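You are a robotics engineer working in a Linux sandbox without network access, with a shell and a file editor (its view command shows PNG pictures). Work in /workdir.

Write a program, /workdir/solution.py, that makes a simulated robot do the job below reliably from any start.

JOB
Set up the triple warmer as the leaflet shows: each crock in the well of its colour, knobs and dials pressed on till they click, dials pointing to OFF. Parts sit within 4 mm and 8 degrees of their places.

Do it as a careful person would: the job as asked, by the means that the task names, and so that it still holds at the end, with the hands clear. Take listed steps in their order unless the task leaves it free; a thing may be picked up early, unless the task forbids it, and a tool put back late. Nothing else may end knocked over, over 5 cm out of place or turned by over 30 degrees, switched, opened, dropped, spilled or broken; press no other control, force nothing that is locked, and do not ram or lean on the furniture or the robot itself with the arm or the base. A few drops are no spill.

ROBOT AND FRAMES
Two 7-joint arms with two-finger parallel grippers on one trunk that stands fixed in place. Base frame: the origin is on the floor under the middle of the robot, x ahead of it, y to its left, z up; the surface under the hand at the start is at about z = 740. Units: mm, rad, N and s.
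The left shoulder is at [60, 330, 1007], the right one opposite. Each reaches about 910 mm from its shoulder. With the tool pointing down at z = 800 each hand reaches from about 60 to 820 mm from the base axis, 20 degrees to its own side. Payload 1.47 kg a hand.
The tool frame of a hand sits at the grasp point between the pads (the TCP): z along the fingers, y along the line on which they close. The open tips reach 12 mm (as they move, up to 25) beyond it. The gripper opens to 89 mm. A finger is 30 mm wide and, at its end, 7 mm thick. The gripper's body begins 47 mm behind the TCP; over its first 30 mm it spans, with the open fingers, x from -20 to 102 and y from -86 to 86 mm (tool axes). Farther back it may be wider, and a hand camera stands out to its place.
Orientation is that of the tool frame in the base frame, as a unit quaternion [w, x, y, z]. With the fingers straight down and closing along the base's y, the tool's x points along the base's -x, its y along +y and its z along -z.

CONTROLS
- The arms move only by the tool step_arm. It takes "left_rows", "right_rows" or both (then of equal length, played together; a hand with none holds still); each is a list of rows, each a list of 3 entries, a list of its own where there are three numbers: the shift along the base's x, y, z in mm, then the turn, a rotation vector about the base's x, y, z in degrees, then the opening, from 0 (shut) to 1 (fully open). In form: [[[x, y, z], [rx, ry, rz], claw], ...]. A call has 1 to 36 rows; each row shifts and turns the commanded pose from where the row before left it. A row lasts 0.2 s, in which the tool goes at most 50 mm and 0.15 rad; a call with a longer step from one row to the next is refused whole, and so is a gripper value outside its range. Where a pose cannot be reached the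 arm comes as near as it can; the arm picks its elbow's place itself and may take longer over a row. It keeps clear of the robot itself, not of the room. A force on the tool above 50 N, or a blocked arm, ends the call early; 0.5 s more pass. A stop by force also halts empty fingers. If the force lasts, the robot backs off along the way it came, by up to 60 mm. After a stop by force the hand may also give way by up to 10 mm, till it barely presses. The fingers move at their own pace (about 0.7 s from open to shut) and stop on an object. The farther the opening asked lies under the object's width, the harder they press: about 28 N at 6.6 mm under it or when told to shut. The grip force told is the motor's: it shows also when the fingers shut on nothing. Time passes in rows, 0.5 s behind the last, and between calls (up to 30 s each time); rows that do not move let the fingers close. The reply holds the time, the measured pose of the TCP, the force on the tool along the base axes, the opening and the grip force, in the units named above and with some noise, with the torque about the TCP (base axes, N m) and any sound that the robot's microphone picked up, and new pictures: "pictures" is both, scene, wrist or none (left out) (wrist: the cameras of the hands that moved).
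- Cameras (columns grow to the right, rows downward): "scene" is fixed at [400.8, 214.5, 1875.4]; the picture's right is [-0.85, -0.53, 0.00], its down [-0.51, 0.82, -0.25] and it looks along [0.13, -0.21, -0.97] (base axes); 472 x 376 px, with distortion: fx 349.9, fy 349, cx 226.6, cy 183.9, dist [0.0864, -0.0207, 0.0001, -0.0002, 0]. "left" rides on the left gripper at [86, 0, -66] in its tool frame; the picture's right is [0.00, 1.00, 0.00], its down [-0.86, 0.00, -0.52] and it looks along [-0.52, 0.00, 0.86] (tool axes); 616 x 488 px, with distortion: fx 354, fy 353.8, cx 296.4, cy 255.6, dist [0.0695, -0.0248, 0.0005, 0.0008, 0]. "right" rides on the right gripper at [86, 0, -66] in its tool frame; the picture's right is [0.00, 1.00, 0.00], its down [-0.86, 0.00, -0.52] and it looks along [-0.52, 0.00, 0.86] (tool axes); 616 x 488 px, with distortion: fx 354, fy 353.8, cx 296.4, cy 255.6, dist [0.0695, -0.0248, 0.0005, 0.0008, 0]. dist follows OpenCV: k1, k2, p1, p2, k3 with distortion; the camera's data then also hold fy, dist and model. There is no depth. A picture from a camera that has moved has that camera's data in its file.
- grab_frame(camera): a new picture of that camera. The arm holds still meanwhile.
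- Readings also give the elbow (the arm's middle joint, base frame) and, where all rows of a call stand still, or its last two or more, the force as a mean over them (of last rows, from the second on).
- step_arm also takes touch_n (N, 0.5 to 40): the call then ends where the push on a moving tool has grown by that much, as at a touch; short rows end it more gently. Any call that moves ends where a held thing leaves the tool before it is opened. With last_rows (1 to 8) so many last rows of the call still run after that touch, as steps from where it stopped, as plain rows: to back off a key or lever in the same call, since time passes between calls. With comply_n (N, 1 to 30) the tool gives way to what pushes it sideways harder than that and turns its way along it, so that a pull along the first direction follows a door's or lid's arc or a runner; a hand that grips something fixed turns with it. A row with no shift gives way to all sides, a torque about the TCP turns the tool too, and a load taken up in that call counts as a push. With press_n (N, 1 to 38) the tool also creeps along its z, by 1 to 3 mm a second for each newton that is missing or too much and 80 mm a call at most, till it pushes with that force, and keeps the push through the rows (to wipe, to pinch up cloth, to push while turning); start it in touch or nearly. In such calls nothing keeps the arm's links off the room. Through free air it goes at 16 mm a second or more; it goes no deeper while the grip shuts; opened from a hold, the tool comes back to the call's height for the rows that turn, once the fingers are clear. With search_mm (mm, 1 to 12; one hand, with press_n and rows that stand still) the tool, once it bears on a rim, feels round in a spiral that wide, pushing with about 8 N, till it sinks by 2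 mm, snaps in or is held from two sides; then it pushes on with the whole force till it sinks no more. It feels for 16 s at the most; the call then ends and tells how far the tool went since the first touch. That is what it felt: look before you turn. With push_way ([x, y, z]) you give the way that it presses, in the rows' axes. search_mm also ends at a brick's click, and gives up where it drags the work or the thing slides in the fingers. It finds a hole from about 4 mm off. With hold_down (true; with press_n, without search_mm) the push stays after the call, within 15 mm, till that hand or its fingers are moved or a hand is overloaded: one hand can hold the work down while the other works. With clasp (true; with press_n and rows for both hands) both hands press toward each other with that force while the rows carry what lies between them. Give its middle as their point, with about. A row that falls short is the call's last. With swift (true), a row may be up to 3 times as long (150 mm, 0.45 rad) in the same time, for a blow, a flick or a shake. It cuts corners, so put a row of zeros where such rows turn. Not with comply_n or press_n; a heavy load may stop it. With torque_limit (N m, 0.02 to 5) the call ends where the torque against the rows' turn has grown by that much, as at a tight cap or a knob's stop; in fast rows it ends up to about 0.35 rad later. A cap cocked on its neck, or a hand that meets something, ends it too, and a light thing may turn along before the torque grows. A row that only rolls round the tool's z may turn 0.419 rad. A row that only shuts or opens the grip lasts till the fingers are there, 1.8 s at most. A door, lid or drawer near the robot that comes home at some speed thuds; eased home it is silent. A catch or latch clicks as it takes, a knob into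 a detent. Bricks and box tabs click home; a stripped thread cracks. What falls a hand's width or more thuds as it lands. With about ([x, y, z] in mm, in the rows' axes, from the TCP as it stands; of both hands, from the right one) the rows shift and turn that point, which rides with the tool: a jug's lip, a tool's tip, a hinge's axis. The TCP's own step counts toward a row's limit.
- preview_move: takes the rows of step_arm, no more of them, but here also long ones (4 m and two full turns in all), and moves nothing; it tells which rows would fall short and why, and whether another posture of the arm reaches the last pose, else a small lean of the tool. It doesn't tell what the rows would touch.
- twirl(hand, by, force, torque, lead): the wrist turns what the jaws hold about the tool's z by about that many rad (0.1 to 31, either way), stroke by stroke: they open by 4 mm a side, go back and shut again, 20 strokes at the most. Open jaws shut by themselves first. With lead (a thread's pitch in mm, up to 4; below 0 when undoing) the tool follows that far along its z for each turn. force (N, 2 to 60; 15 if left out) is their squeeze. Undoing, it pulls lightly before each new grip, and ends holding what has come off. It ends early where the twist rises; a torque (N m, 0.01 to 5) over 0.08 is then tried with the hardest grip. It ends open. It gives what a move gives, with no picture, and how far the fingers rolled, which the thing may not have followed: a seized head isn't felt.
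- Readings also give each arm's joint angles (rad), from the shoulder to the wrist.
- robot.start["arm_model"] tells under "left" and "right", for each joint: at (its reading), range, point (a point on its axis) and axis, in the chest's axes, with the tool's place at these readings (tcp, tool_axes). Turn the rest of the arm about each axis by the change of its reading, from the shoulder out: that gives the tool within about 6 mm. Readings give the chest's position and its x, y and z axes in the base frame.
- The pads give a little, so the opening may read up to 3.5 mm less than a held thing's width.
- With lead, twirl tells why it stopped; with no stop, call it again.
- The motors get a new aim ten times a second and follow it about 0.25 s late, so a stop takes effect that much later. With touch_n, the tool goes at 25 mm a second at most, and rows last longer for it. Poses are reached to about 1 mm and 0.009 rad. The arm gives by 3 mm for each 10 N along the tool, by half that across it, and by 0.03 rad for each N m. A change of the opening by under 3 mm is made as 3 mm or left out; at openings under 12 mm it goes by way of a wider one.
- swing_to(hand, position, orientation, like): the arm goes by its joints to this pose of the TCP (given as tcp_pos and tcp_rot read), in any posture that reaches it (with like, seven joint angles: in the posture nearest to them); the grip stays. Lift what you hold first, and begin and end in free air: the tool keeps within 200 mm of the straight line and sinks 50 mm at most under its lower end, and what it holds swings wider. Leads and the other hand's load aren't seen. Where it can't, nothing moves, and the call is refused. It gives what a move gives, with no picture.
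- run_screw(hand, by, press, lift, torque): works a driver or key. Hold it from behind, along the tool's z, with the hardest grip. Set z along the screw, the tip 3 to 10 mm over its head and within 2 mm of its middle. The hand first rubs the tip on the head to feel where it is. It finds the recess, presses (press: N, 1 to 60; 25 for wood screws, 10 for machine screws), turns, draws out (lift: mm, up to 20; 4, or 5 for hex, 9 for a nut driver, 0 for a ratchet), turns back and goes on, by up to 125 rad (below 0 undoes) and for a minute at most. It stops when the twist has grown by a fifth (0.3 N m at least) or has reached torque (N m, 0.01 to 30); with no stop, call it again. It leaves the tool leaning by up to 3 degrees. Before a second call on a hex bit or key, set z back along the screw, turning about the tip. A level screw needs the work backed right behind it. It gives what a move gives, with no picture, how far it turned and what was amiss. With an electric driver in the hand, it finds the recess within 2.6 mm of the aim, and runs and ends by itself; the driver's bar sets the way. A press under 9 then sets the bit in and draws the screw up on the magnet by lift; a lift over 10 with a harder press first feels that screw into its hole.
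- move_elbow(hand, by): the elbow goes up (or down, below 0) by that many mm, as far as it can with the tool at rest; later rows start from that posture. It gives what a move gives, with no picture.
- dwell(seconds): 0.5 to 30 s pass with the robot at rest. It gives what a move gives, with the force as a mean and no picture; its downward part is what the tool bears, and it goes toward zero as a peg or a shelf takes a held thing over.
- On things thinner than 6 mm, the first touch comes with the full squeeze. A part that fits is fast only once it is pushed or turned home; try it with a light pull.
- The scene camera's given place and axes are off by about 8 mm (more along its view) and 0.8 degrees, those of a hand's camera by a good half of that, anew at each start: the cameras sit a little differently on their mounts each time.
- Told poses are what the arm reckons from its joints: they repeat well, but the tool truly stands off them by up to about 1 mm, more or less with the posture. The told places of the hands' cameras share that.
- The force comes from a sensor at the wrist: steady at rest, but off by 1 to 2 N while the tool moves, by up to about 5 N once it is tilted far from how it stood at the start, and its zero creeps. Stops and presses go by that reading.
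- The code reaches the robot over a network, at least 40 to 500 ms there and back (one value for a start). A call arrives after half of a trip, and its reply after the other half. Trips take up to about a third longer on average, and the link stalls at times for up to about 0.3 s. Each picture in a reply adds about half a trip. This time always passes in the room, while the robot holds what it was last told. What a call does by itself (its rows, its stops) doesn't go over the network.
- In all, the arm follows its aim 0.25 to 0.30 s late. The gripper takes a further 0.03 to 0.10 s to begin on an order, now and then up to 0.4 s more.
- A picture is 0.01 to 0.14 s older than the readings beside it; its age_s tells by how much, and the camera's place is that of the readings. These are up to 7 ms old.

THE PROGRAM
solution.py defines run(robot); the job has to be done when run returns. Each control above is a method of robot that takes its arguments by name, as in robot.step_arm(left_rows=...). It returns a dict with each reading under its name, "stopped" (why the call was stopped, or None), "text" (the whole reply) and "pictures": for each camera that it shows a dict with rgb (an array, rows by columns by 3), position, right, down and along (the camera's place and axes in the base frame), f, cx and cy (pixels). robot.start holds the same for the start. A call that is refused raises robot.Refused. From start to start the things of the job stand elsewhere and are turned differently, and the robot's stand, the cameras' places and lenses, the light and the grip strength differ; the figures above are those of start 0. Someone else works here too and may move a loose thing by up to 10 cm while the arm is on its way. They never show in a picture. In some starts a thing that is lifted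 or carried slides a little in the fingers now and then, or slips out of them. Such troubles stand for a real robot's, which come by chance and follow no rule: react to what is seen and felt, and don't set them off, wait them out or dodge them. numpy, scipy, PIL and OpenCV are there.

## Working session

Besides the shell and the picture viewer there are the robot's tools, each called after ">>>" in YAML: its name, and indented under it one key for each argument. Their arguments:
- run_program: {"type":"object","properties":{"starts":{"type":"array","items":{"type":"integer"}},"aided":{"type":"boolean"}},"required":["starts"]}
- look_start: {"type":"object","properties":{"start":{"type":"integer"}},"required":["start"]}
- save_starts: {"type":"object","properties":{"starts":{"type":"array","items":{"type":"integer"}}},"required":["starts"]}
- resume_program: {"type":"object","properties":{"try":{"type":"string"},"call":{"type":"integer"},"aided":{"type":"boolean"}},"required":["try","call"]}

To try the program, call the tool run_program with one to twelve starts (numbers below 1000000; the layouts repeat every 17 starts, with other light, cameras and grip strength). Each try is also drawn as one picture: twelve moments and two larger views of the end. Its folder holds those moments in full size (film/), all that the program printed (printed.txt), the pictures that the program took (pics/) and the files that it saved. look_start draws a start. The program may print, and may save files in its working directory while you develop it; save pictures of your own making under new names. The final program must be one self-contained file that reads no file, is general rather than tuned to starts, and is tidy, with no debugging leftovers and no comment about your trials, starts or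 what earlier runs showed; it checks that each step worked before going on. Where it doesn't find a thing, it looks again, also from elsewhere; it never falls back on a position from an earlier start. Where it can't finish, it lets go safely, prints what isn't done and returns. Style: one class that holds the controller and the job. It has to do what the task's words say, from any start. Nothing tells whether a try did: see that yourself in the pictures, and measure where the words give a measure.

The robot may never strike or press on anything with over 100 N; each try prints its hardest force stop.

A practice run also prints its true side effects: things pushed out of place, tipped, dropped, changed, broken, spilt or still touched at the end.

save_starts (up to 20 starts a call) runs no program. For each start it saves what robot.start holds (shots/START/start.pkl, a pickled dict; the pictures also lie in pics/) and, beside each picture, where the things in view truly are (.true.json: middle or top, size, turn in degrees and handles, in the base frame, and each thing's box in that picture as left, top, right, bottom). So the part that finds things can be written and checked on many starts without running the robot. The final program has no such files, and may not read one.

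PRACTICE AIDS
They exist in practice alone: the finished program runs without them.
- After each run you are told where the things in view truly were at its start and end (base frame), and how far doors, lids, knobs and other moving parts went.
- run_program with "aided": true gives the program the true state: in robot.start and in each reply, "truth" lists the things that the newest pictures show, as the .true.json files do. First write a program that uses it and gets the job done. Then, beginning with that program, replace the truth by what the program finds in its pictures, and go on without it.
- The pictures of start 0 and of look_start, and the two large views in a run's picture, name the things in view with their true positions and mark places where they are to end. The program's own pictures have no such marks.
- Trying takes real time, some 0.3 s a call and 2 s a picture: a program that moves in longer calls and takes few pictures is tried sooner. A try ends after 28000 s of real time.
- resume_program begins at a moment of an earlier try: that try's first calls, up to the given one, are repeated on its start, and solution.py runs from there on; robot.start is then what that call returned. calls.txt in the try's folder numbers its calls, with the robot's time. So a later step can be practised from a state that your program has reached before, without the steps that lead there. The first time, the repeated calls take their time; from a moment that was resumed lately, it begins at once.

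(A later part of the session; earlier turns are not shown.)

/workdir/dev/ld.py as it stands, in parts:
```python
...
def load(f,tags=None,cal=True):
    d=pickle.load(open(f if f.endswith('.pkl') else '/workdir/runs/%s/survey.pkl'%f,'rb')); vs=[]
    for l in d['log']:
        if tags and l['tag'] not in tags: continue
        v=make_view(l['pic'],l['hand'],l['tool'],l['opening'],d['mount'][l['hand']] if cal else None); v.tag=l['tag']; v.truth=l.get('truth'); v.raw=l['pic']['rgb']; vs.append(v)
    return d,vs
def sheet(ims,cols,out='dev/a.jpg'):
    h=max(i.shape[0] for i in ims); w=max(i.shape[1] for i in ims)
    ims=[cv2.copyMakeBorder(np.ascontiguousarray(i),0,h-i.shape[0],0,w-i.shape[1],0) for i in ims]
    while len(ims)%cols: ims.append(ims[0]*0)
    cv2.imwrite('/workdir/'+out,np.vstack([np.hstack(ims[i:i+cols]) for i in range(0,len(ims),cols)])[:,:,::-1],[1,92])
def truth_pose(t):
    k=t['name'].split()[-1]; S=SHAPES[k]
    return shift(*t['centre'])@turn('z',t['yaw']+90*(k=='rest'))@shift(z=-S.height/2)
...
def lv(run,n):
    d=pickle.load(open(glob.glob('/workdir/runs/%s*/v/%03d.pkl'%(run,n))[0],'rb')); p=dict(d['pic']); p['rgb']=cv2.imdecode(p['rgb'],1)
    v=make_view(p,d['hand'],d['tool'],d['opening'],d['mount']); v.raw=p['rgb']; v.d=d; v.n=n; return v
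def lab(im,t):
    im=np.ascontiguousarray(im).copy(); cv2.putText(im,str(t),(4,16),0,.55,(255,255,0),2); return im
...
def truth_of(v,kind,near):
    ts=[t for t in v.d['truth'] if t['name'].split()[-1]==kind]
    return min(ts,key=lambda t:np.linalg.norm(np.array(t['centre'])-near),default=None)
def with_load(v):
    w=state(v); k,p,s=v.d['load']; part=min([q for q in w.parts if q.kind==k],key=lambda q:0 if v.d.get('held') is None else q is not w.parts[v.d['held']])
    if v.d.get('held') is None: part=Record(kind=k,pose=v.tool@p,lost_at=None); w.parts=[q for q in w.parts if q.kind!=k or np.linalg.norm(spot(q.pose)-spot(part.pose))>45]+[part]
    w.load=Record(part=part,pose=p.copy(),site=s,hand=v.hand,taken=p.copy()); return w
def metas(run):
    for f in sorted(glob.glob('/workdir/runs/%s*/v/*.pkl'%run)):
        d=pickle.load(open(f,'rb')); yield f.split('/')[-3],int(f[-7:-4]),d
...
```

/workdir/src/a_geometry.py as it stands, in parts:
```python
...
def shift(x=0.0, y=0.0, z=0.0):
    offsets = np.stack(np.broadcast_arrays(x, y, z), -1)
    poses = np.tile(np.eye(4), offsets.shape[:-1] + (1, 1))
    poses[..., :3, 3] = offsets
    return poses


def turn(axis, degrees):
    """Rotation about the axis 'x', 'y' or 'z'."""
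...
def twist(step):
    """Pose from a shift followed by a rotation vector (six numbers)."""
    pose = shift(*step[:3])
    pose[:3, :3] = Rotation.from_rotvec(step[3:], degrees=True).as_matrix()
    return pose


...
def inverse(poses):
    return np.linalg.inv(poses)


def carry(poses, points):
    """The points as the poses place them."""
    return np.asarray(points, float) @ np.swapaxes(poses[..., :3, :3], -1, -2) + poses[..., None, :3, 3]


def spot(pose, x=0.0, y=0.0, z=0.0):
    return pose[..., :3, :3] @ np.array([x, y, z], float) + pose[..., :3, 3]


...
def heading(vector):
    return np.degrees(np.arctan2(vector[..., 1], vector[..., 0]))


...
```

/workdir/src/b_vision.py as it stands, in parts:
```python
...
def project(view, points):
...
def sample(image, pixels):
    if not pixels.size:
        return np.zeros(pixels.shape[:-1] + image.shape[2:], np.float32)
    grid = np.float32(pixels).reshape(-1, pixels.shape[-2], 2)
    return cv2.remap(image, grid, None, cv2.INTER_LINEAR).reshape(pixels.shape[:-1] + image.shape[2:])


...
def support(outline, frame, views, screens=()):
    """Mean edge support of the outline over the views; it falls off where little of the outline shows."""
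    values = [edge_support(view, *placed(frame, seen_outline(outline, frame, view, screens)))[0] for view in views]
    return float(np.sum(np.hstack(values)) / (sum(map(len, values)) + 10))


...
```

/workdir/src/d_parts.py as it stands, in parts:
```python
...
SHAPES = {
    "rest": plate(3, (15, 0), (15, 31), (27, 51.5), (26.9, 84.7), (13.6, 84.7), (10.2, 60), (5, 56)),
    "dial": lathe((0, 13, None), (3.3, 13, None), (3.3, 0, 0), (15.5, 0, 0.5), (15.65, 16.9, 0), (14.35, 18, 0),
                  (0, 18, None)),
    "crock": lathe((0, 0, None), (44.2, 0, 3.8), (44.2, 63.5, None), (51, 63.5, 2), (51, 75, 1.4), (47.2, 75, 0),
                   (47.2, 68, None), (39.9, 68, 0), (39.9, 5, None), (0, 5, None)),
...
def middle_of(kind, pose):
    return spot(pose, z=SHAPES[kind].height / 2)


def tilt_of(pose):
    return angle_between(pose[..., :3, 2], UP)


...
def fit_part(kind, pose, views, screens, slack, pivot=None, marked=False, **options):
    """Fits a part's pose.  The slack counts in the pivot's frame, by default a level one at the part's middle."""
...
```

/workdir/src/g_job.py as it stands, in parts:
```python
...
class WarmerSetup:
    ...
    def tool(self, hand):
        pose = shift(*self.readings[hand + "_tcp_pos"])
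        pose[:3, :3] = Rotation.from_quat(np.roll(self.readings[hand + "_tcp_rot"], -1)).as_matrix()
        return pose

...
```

View /workdir/dev/a.jpg

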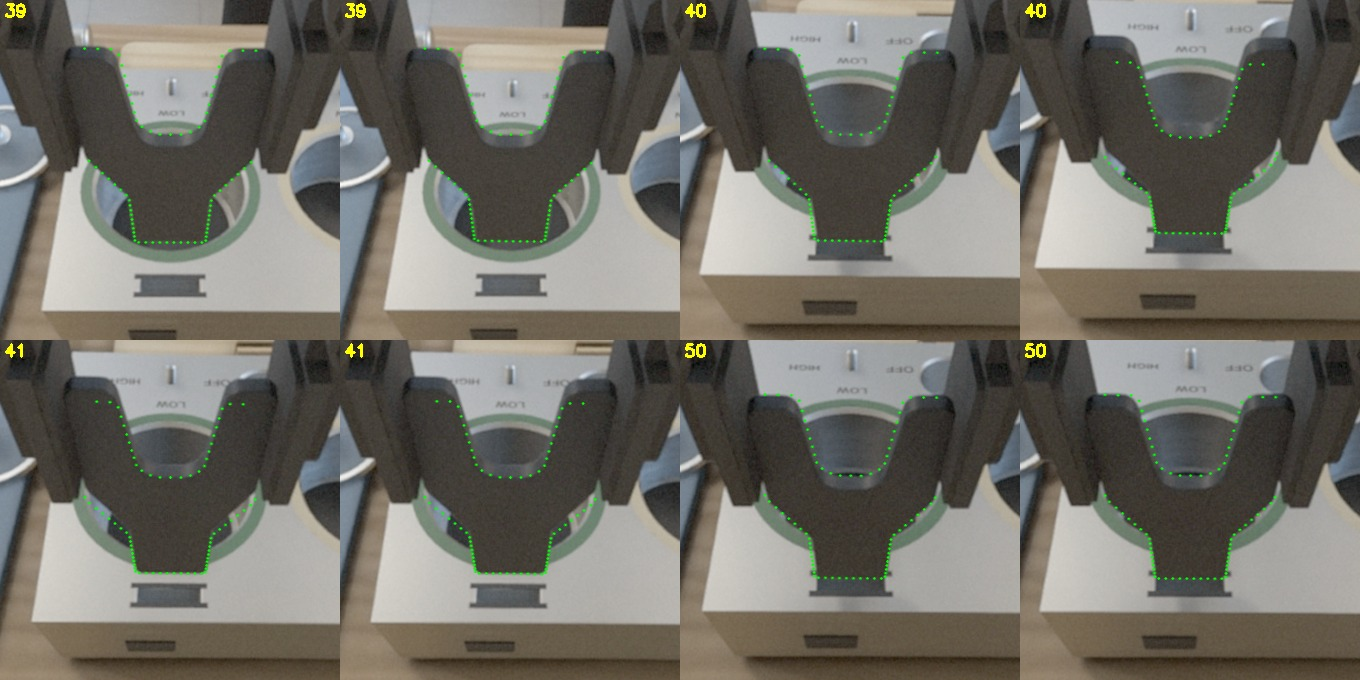

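```bash
cd /workdir; cat > dev/q33.py <<'E'
exec(open('dev/ld.py').read())
out=[]
for pat in sys.argv[2:]:
  for run,n,d in metas(pat):
    if not d['load'] or not d['truth']: continue
    v=lv(run,n); w=with_load(v); load=w.load; kind=load.part.kind
    screens,expected=w.screens(load.part),v.tool@load.pose
    t=truth_of(v,kind,middle_of(kind,expected))
    if t is None or np.linalg.norm(middle_of(kind,expected)-t['centre'])>25: continue
    pivot = shift(*spot(expected @ load.site)) @ turn("z", heading(v.tool[:3, 1]) - 90)
    overhang = np.sign(spot(inverse(pivot) @ expected)[1]) * (kind == "crock")
    slack = (2, 1, 2, 3, 4, 3) if overhang else (2, 0.4, 2, 0.6, 4, 0.6)
    def fitted(aside, drop, lean, sag):
        start = pivot @ twist((aside, 0, -drop, -sag * overhang, lean, 0)) @ inverse(pivot) @ expected
        pose = fit_part(kind, start, [v], screens, slack, pivot)
        return support(SHAPES[kind].outline, pose, [v], screens), pose
    o=[fitted(*s) for s in itertools.product((0, 4, -4), (0, 4, 8), (0, 10, -10), (0, 4, 8) if overhang else (0,))]
    b=max(o,key=lambda x:x[0]); e=lambda p:np.r_[middle_of(kind,p)-t['centre'],tilt_of(p)-t['tilt']]
    out.append((run,n,kind,support(SHAPES[kind].outline,expected,[v],screens),o[0][0],b[0],e(expected),e(o[0][1]),e(b[1])))
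pickle.dump(out,open(sys.argv[1],'wb'))
E
export OMP_NUM_THREADS=1; python dev/q33.py /tmp/a.pkl 021_start3 019_start1 019_start2 & python dev/q33.py /tmp/b.pkl 021_start4 019_start3; wait; cat > dev/q34.py <<'E'
import pickle,numpy as np
np.set_printoptions(suppress=True,precision=1,linewidth=200)
o=pickle.load(open('/tmp/a.pkl','rb'))+pickle.load(open('/tmp/b.pkl','rb'))
for k in 'rest dial crock lid knob cup'.split():
    r=[x for x in o if x[2]==k]; print(k,len(r),'support pct',np.percentile([x[4] for x in r],(5,25,50,90)).round(2)*100)
    for i,nm in ((6,'prior'),(7,'fit'),(8,'best')):
        E=np.array([x[i] for x in r]); print('   ',nm,'median',np.median(E,0),'p90 abs',np.percentile(abs(E),90,0))
    for x in r:
        if np.abs(x[7]-x[8]).max()>2 and x[5]-x[4]>0.04 or np.abs(x[7]).max()>4: print('      ',x[0][4:],x[1],'%.2f %.2f %.2f'%x[3:6],*x[6:])
E
python dev/q34.py
```

```text
rest 93 support pct [50. 57. 62. 68.]
    prior median [-0.4 -0.1 -1.  -0.4] p90 abs [1.7 1.3 3.2 1.6]
    fit median [-0.6 -0.2 -1.5  0.1] p90 abs [1.7 1.2 3.9 1.2]
    best median [-0.7 -0.2 -2.2  0.4] p90 abs [2.5 1.3 6.5 3.3]
       start36 40 0.45 0.47 0.64 [ 0.2  0.1 -1.4 -0.7] [ 0.1  0.4 -1.5 -0.5] [ 0.4  0.6 -5.9  3.4]
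       start36 41 0.51 0.52 0.56 [ 0.5 -0.4 -5.2 -4.5] [ 0.3 -0.1 -5.3 -4.6] [-2.5 -0.1 -5.8 -1.6]
       start36 42 0.57 0.59 0.60 [ 0.9 -0.2 -5.7 -4.9] [ 1.  -0.5 -6.2 -4.8] [-0.  -0.5 -7.7 -4.5]
       start36 43 0.49 0.52 0.54 [ 0.8  0.3 -6.5 -4.6] [ 0.3  0.4 -6.2 -4.7] [-2.4  0.4 -9.9 -3.5]
       start36 44 0.59 0.60 0.61 [-0.2  0.2 -5.8 -4.7] [ 0.1  0.1 -6.1 -4.7] [ -3.1   0.4 -10.3  -3.6]
       start36 45 0.52 0.54 0.63 [-0.9  0.  -6.4  3.6] [-1.  -0.1 -6.2  4.1] [-3.2 -0.1 -5.5  0.5]
       start36 62 0.63 0.63 0.70 [ 2.   0.4 -3.1 -0.6] [ 1.7  0.3 -3.6 -0.4] [ 2.7  0.3 -8.2  2.6]
       start37 41 0.43 0.51 0.57 [-1.8 -0.5 -0.3 -0.9] [-2.5 -0.8 -1.8 -0.8] [-2.8 -0.7 -7.5  2.5]
       start39 43 0.58 0.57 0.64 [-1.4  0.3  0.6  0.3] [-2.   0.5 -0.2  0.6] [-3.2  0.5 -6.6  3.5]
       start19 45 0.36 0.44 0.62 [ 0.6 -0.6  3.6 -0.8] [ 1.3 -0.4  4.4  0.3] [-1.2  0.  -2.6  0.8]
       start29 40 0.24 0.45 0.72 [-2.9 -1.2  3.5 -4.6] [-2.2 -1.2  3.3  1. ] [ 2.  -0.8 -0.2  1.2]
       start44 41 0.50 0.53 0.58 [-1.5  0.1 -0.7 -0.7] [-1.9  0.4 -1.5 -0.9] [-0.3  0.7 -3.8  5.1]
       start30 42 0.46 0.52 0.61 [ 0.6 -1.  -1.  -0.8] [-0.  -0.8 -0.8 -0.6] [-0.3 -0.8 -5.8  2.5]
       start31 38 0.60 0.59 0.60 [-0.4 -0.2 -1.9 -0.7] [-1.1 -0.1 -4.3 -0.5] [-1.5 -0.1 -6.4 -0. ]
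       start31 39 0.57 0.63 0.63 [-0.9  0.2 -3.2  0.2] [-0.9  0.3 -4.6  0.1] [-0.9  0.3 -4.6  0.1]
       start32 45 0.48 0.54 0.67 [ 1.6 -1.3 -0.5 -0.9] [ 0.9 -1.2 -1.9 -0.8] [ 0.8 -1.3 -6.5  2.7]
dial 90 support pct [46. 56. 61. 69.]
    prior median [ 0.1 -0.2  0.1  0.2] p90 abs [1.4 1.3 1.4 0.6]
    fit median [-0.1 -0.   0.1  0.2] p90 abs [1.3 1.3 1.1 0.7]
    best median [-0.2  0.  -0.1  0.2] p90 abs [1.4 1.3 1.5 0.6]
       start39 49 0.25 0.49 0.63 [ 1.2  2.  -0.4  0.5] [-0.1  0.9  0.3  5.5] [-0.6  0.7  0.2  0.7]
       start44 61 0.13 0.37 0.61 [-1.  -0.7  0.3  0.4] [-1.1  0.4 -0.   4.3] [-1.1  1.  -0.3  0.5]
       start32 240 0.16 0.51 0.63 [-0.2  0.  -0.5  0.1] [ 0.3 -0.8 -1.   5.9] [ 0.  -0.6 -1.9  0.5]
       start32 241 0.45 0.49 0.66 [ 0.7 -0.5 -1.2 -5.8] [ 0.5 -0.4 -1.  -5.4] [ 0.  -0.1 -2.1 -0.7]
crock 79 support pct [39. 58. 67. 75.]
    prior median [ 0.2 -0.2  0.8 -0.7] p90 abs [1.5 1.7 2.2 2.4]
    fit median [-0.1 -0.   0.6 -0.1] p90 abs [1.8 1.6 2.3 0.9]
    best median [-0.1  0.1  0.4 -0. ] p90 abs [1.7 1.5 1.8 0.7]
       start37 79 0.22 0.34 0.53 [ 0.7 -1.4  4.2 -2.8] [-0.6 -0.   3.7 -0.5] [-1.6 -0.9 -0.   0.2]
       start39 87 0.25 0.38 0.70 [ 0.7 -0.7  1.9 -1.7] [-1.9 -0.8  3.1  0.5] [-1.9 -0.5 -0.3 -0.2]
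       start21 99 0.30 0.43 0.67 [ 1.4 -1.7  2.8 -2.9] [ 1.8 -1.7  2.3 -1.5] [-0.   1.   0.9 -0. ]
       start40 100 0.31 0.54 0.70 [ 1.  -1.2  2.3 -2.4] [-0.5 -1.   3.4 -0.5] [-0.2 -1.3  0.8 -0.4]
       start30 301 0.23 0.27 0.67 [ 0.  -1.5  4.6 -3.7] [ 1.8 -1.5  4.8 -2.3] [ 0.5  1.1  0.8 -0.6]
       start31 93 0.33 0.48 0.69 [-0.7 -1.3  1.8 -1.8] [ 0.2  0.3  2.6 -0.2] [ 0.2  0.2  0.2 -0.4]
       start32 266 0.35 0.43 0.68 [ 0.5 -1.4  3.6 -1.9] [ 0.9 -0.3  3.3 -1.2] [ 1.2 -1.3  0.2 -0.3]
lid 150 support pct [24. 55. 59. 72.]
    prior median [ 0.4 -0.3  0.3 -0.1] p90 abs [1.4 1.5 1.9 5. ]
    fit median [ 0.3 -0.1  0.4  0.1] p90 abs [1.2 1.2 1.6 3.6]
    best median [ 0.4 -0.2  0.4  0.3] p90 abs [1.3 1.2 1.6 2.6]
       start37 93 0.18 0.24 0.64 [-0.9  0.4  7.6  0.1] [-2.   1.7  8.1  4. ] [-1.7  0.3  1.6  1.1]
       start37 105 0.26 0.31 0.62 [-0.6  0.5  5.   0.2] [-1.3  0.7  4.8  1. ] [-1.3  0.8  0.9  0.5]
       start19 320 0.17 0.21 0.69 [-0.3 -0.   6.3 -0.7] [-0.1 -1.6  7.6  0.7] [-0.6 -0.8 -0.4 -0.2]
       start21 130 0.47 0.47 0.67 [-0.1  0.7  0.1  0.2] [-0.2  0.6  0.1  0.2] [ 4.9  3.2 -1.1  4.2]
       start29 97 0.00 0.00 0.64 [ 1.5 -1.4 -0.3 -0.7] [ 1.5 -1.4 -0.3 -0.7] [ 3.  -6.2 -8.3  7.2]
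       start44 109 0.56 0.28 0.77 [-1.   0.1  0.3 -0.8] [-1.   0.7  0.3 -0.5] [-0.6 -6.1 -9.4  5.3]
       start44 121 0.56 0.65 0.75 [ 0.7 -0.7 -0.5  0. ] [ 0.2 -0.  -0.6  1. ] [ 5.4 -5.  -5.7  5.6]
       start30 361 0.38 0.61 0.78 [-0.9 -0.7  3.3 -3.6] [ 0.1  0.3  4.4 -4. ] [-0.6 -0.4 -0.2  0.2]
       start30 367 0.27 0.36 0.46 [  2.7   0.4  -1.  -17.1] [  0.8  -0.6  -2.5 -15.5] [-0.1 -0.4 -0.8 -3.9]
       start30 368 0.41 0.44 0.56 [-0.2 -1.4 -0.3 -4.3] [-0.1 -1.  -0.8 -3.6] [ 0.7 -0.6  0.7  0.3]
       start30 377 0.18 0.32 0.55 [  1.6   0.8  -1.7 -10.4] [  0.1  -0.1  -2.3 -10.1] [ 0.1  0.5  0.1 -1. ]
       start30 385 0.20 0.22 0.55 [0.8 0.2 7.4 0.4] [1.3 0.7 8.  0.7] [1.2 0.3 0.6 0.5]
       start30 387 0.24 0.30 0.53 [  2.2  -2.8  -0.4 -11.4] [  2.   -1.3   1.1 -10.6] [ 1.8 -2.8 -2.  -0.8]
       start30 388 0.24 0.34 0.54 [ 0.9 -3.1 -3.9 -4.3] [ 1.4 -1.3 -2.9 -4.5] [ 1.3 -0.9 -1.6  3.2]
       start30 389 0.21 0.22 0.40 [ 1.3 -3.2 -2.  -6.5] [ 1.4 -2.9 -1.9 -6.2] [ 1.5 -0.4 -1.2  2.5]
       start30 397 0.28 0.30 0.61 [  2.1  -2.    0.  -10.4] [ 1.5 -1.6  0.2 -9.5] [ 1.  -0.1  0.8 -0.6]
       start30 399 0.16 0.26 0.44 [ 1.6 -0.6 -0.3 -7.4] [ 0.4  0.1  0.4 -6.3] [ 0.3  0.1  1.3 -0.8]
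       start30 423 0.29 0.35 0.58 [ 0.6 -1.   0.9 -6.3] [-0.2 -0.1  1.9 -6. ] [ 0.4 -0.7  1.1 -0.2]
       start30 433 0.26 0.44 0.56 [  1.3  -2.1  -1.  -12.8] [ 0.2 -0.4 -1.  -8.8] [ 0.6 -0.6  1.  -0.8]
       start30 435 0.30 0.48 0.56 [ 1.3 -1.7  0.6 -7.8] [ 0.1  0.2 -1.9 -7.8] [ 0.7 -0.9  0.8  0. ]
       start30 443 0.25 0.31 0.58 [ 1.6 -1.5  0.2 -9.2] [ 1.2 -1.5  1.1 -9.3] [ 0.6 -0.8  0.9 -0.1]
       start30 447 0.11 0.20 0.72 [-2.4  0.2  8.1 -1.2] [-2.5  0.6  6.7 -3. ] [-0.7  0.1  0.9  0.4]
       start30 461 0.20 0.22 0.57 [-0.1 -0.7  4.9  0.4] [ 0.3 -0.7  4.3  0.7] [ 0.1 -0.5  1.   0.8]
       start30 463 0.24 0.33 0.48 [ 1.7 -1.9 -0.7 -9.8] [ 0.8 -0.7  1.4 -9.7] [ 1.6 -1.4 -1.5  0.5]
       start30 465 0.11 0.23 0.57 [  3.9  -3.3  -2.6 -11.6] [ 1.5 -1.  -1.3 -5.6] [ 0.7 -0.2  0.6 -0.4]
       start31 100 0.56 0.63 0.68 [-0.3 -0.2 -0.   0.2] [ 0.   0.1 -0.1  0.6] [ 4.3  4.1 -4.6  6.7]
knob 99 support pct [41. 49. 57. 63.]
    prior median [ 0.3 -0.1 -0.5 -0.8] p90 abs [1.6 1.6 2.3 5.8]
    fit median [ 0.5 -0.1  0.4 -0.5] p90 abs [1.9 1.8 2.  5.7]
    best median [ 0.4 -0.1  0.1  0.4] p90 abs [1.8 1.8 2.2 6.6]
       start34 127 0.32 0.37 0.37 [ 0.1 -1.4 -2.4 -7.5] [ 0.3 -1.1 -1.8 -6.2] [ 0.3 -1.1 -1.8 -6.2]
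       start34 128 0.38 0.44 0.44 [-0.3 -1.1 -1.3 -7.8] [ 0.2 -0.3 -0.2 -7.3] [ 0.2 -0.3 -0.2 -7.3]
       start34 129 0.31 0.37 0.37 [ 0.7 -0.6 -0.6 -7.9] [ 0.8 -0.2  0.2 -7.6] [-0.9 -1.2 -2.2 -3.5]
       start37 112 0.40 0.46 0.46 [-1.4  1.2  0.3 -4.8] [-0.9  0.4  0.2 -4.2] [-0.9  0.4  0.2 -4.2]
       start37 120 0.72 0.79 0.79 [ 1.1  1.3  0.7 -4.9] [ 1.2  1.6  2.4 -6.1] [ 1.2  1.6  2.4 -6.1]
       start37 125 0.40 0.46 0.52 [-0.6  0.1 -0.5 -0.8] [-0.7 -0.2 -0.1 -0.8] [ -1.6   0.8  -0.5 -10.9]
       start37 129 0.14 0.41 0.45 [-1.4  0.  -1.8 -5.6] [-1.4 -0.1  0.7 -4.8] [-2.4  1.8 -0.9  6.2]
       start37 130 0.45 0.47 0.47 [ -2.6   2.3  -1.  -13.7] [ -2.3   2.2  -1.  -13.5] [-2.   2.  -1.6 -6.7]
       start39 140 0.31 0.56 0.62 [ 0.9  1.1 -0.4  1.6] [-0.3  0.3 -0.7  1.7] [-1.6 -1.   0.2 -8.9]
       start19 337 0.37 0.42 0.49 [ 0.2 -1.6  0.9 -2.7] [ 0.1 -1.9  0.7 -2.7] [-0.1 -1.1  0.3 -0.7]
       start29 126 0.56 0.56 0.65 [ 1.6  0.4  0.7 -1.6] [ 1.9  0.7  1.  -1.6] [ 0.  -0.4 -2.   8.3]
       start29 133 0.03 0.62 0.64 [-2.6 -1.2 -3.3 -7.5] [ 0.4 -0.9 -1.7 -7.8] [ 1.1 -0.9 -1.2 -2.3]
       start29 134 0.56 0.58 0.58 [ 0.1 -1.7 -3.1 -7.3] [ 0.4 -1.6 -1.9 -6.9] [-0.2 -1.4 -2.9 -6. ]
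       start29 135 0.61 0.59 0.62 [ 0.9 -1.6 -2.3 -7.7] [ 1.  -1.7 -2.  -7.6] [ 0.6 -1.6 -2.8 -6.6]
       start29 136 0.58 0.62 0.63 [-0.  -1.  -1.4 -7.8] [ 0.  -0.7 -1.1 -7.6] [-0.4 -0.7 -1.6 -6.5]
       start44 135 0.40 0.42 0.42 [ 0.8 -0.1 -0.7 -6.9] [ 1.4  0.5  0.4 -6.2] [ 1.4  0.5  0.4 -6.2]
       start48 141 0.11 0.67 0.69 [ 0.3  1.  -3.1 -5.6] [ 0.6 -0.8 -2.4 -5.6] [ 0.7  0.6 -1.7  3.3]
       start48 159 0.36 0.61 0.71 [-0.1  0.5  1.3  0.2] [-0.  -0.5 -0.7  0.3] [ 0.3 -1.2 -1.6  8.8]
cup 39 support pct [47. 68. 74. 79.]
    prior median [ 0.2 -0.2  0.   0.1] p90 abs [  1.2   1.1   1.6 176.4]
    fit median [ 0.4 -0.1  0.1  0.2] p90 abs [  1.5   1.3   1.5 175.2]
    best median [ 0.3 -0.2  0.1  0.2] p90 abs [  1.3   1.4   1.  174.9]
       start39 170 0.28 0.58 0.75 [-0.6  0.2 -0.1 -0.5] [-2.8  0.4 -1.4 -0.7] [-1.1  0.3  1.4  0.2]
       start19 353 0.26 0.68 0.68 [  -0.3   -0.1   -0.1 -175.9] [  -0.1   -0.3   -0.7 -174.4] [  -0.1   -0.3   -0.7 -174.4]
       start19 357 0.43 0.50 0.53 [   0.3    0.3    2.1 -179.8] [   1.3   -0.     2.1 -179.3] [   1.3    0.     0.1 -178.7]
       start19 358 0.37 0.40 0.44 [   0.8   -1.1    1.6 -178.9] [   0.9   -0.8    1.6 -178.7] [   0.6   -0.6   -0.5 -177.2]
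       start19 359 0.33 0.44 0.49 [   0.7   -0.3    1.6 -178.7] [   0.8   -0.1    2.1 -178.8] [   0.2    0.    -0.3 -177. ]
       start19 360 0.41 0.47 0.48 [   1.5   -0.2    0.3 -178.7] [   1.5   -0.2   -0.1 -178.7] [   1.1   -0.2   -0.6 -178.4]
```

```bash
cd /workdir; cat > dev/q35.py <<'E'
exec(open('dev/ld.py').read())
ims=[]; S=SHAPES['rest']; c=0.16
yy,zz=np.meshgrid(np.arange(-34,34,c),np.arange(92,-6,-c))
prof=np.array([(15, 0), (15, 31), (27, 51.5), (26.9, 84.7), (13.6, 84.7), (10.2, 60), (5, 56)]); prof=np.vstack([prof,prof[::-1]*[-1,1]])
cands=[]
for run,n,d in metas('021_start3'):
    if d['mount'] is None or not d['truth']: continue
    for t in d['truth']:
        if t['name']=='lid rest' and t['tilt']<1:
            eye=d['pic']['position']; s=np.array(eye)-t['centre']; nrm=spot(turn('z',t['yaw']+90),1)
            dist=np.linalg.norm(s); 
            if dist<260: cands.append((abs(s@nrm)/dist/dist**.5,run,n,t))
cands.sort(key=lambda c:-c[0]); k=0
for _,run,n,t in cands:
    v=lv(run,n); p=truth_pose(t)
    if sample(v.free,project(v,carry(p,S.hull))).mean()<.97: continue
    p=fit_part('rest',p,[v],[],(.3,1,.3,.5,.1,.1),rounds=((4,3,2),))
    side=np.sign(spot(inverse(p)@v.eye)[0])
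    im=sample(v.raw,project(v,carry(p,np.stack([0*yy+3*side,yy,zz],-1)))); im=np.uint8(255*(im/255.)**.5)
    cv2.polylines(im,[np.int32(np.c_[(prof[:,0]+34)/c,(92-prof[:,1])/c])],True,(0,255,0),1)
    ims.append(lab(im,'%d %s'%(n,spot(inverse(p)@v.eye).round()))); k+=1
    if k==3: break
sheet(ims,3)
E
python dev/q35.py
```

```text
(no output)
```

View /workdir/dev/a.jpg

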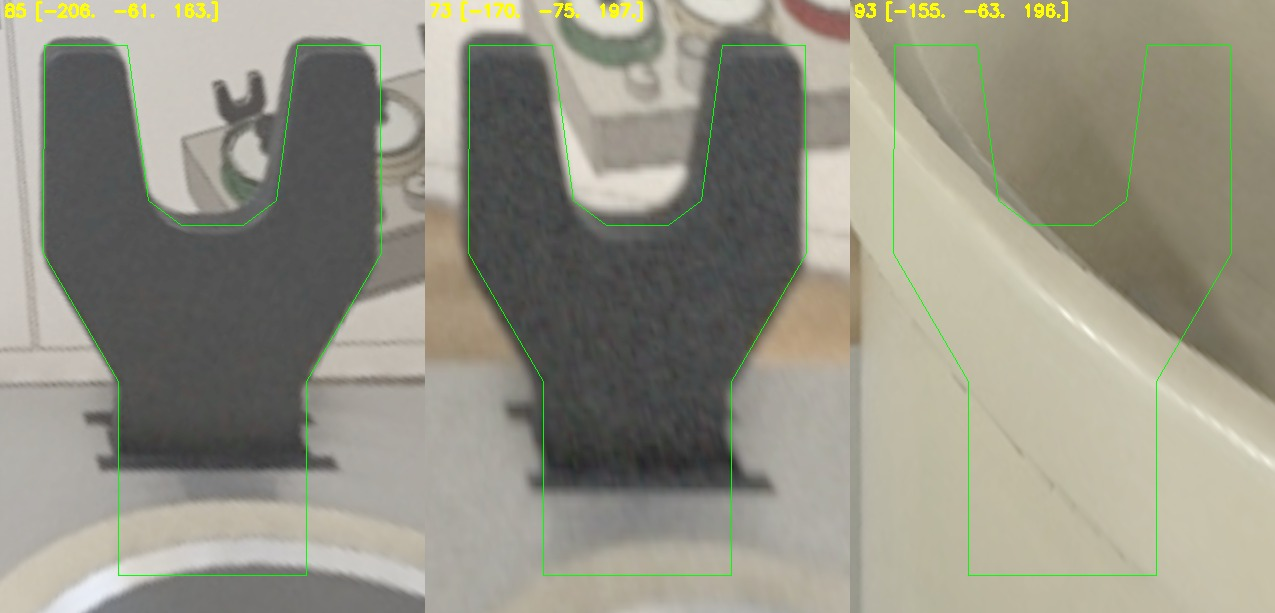

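```bash
cd /workdir && ls && wc -l src/*.py && cat build.sh && ls runs 2>/dev/null | tail -5
```

```text
build.sh
dev
log.txt
pics
runs
s
shots
solution.py
src
start0
v
   247 src/a_geometry.py
   228 src/b_vision.py
    72 src/c_models.py
   298 src/d_parts.py
   117 src/e_scene.py
   148 src/f_plan.py
   872 src/g_job.py
  1982 total
cd /workdir; cat src/*.py > solution.py; [ "$1" = final ] || cat dev/tail.py >> solution.py; (cd /tmp && python -c "
import sys; sys.dont_write_bytecode=True; sys.path.insert(0,'/workdir'); import solution")
021_start39
021_start40
021_start44
021_start45
021_start48
```

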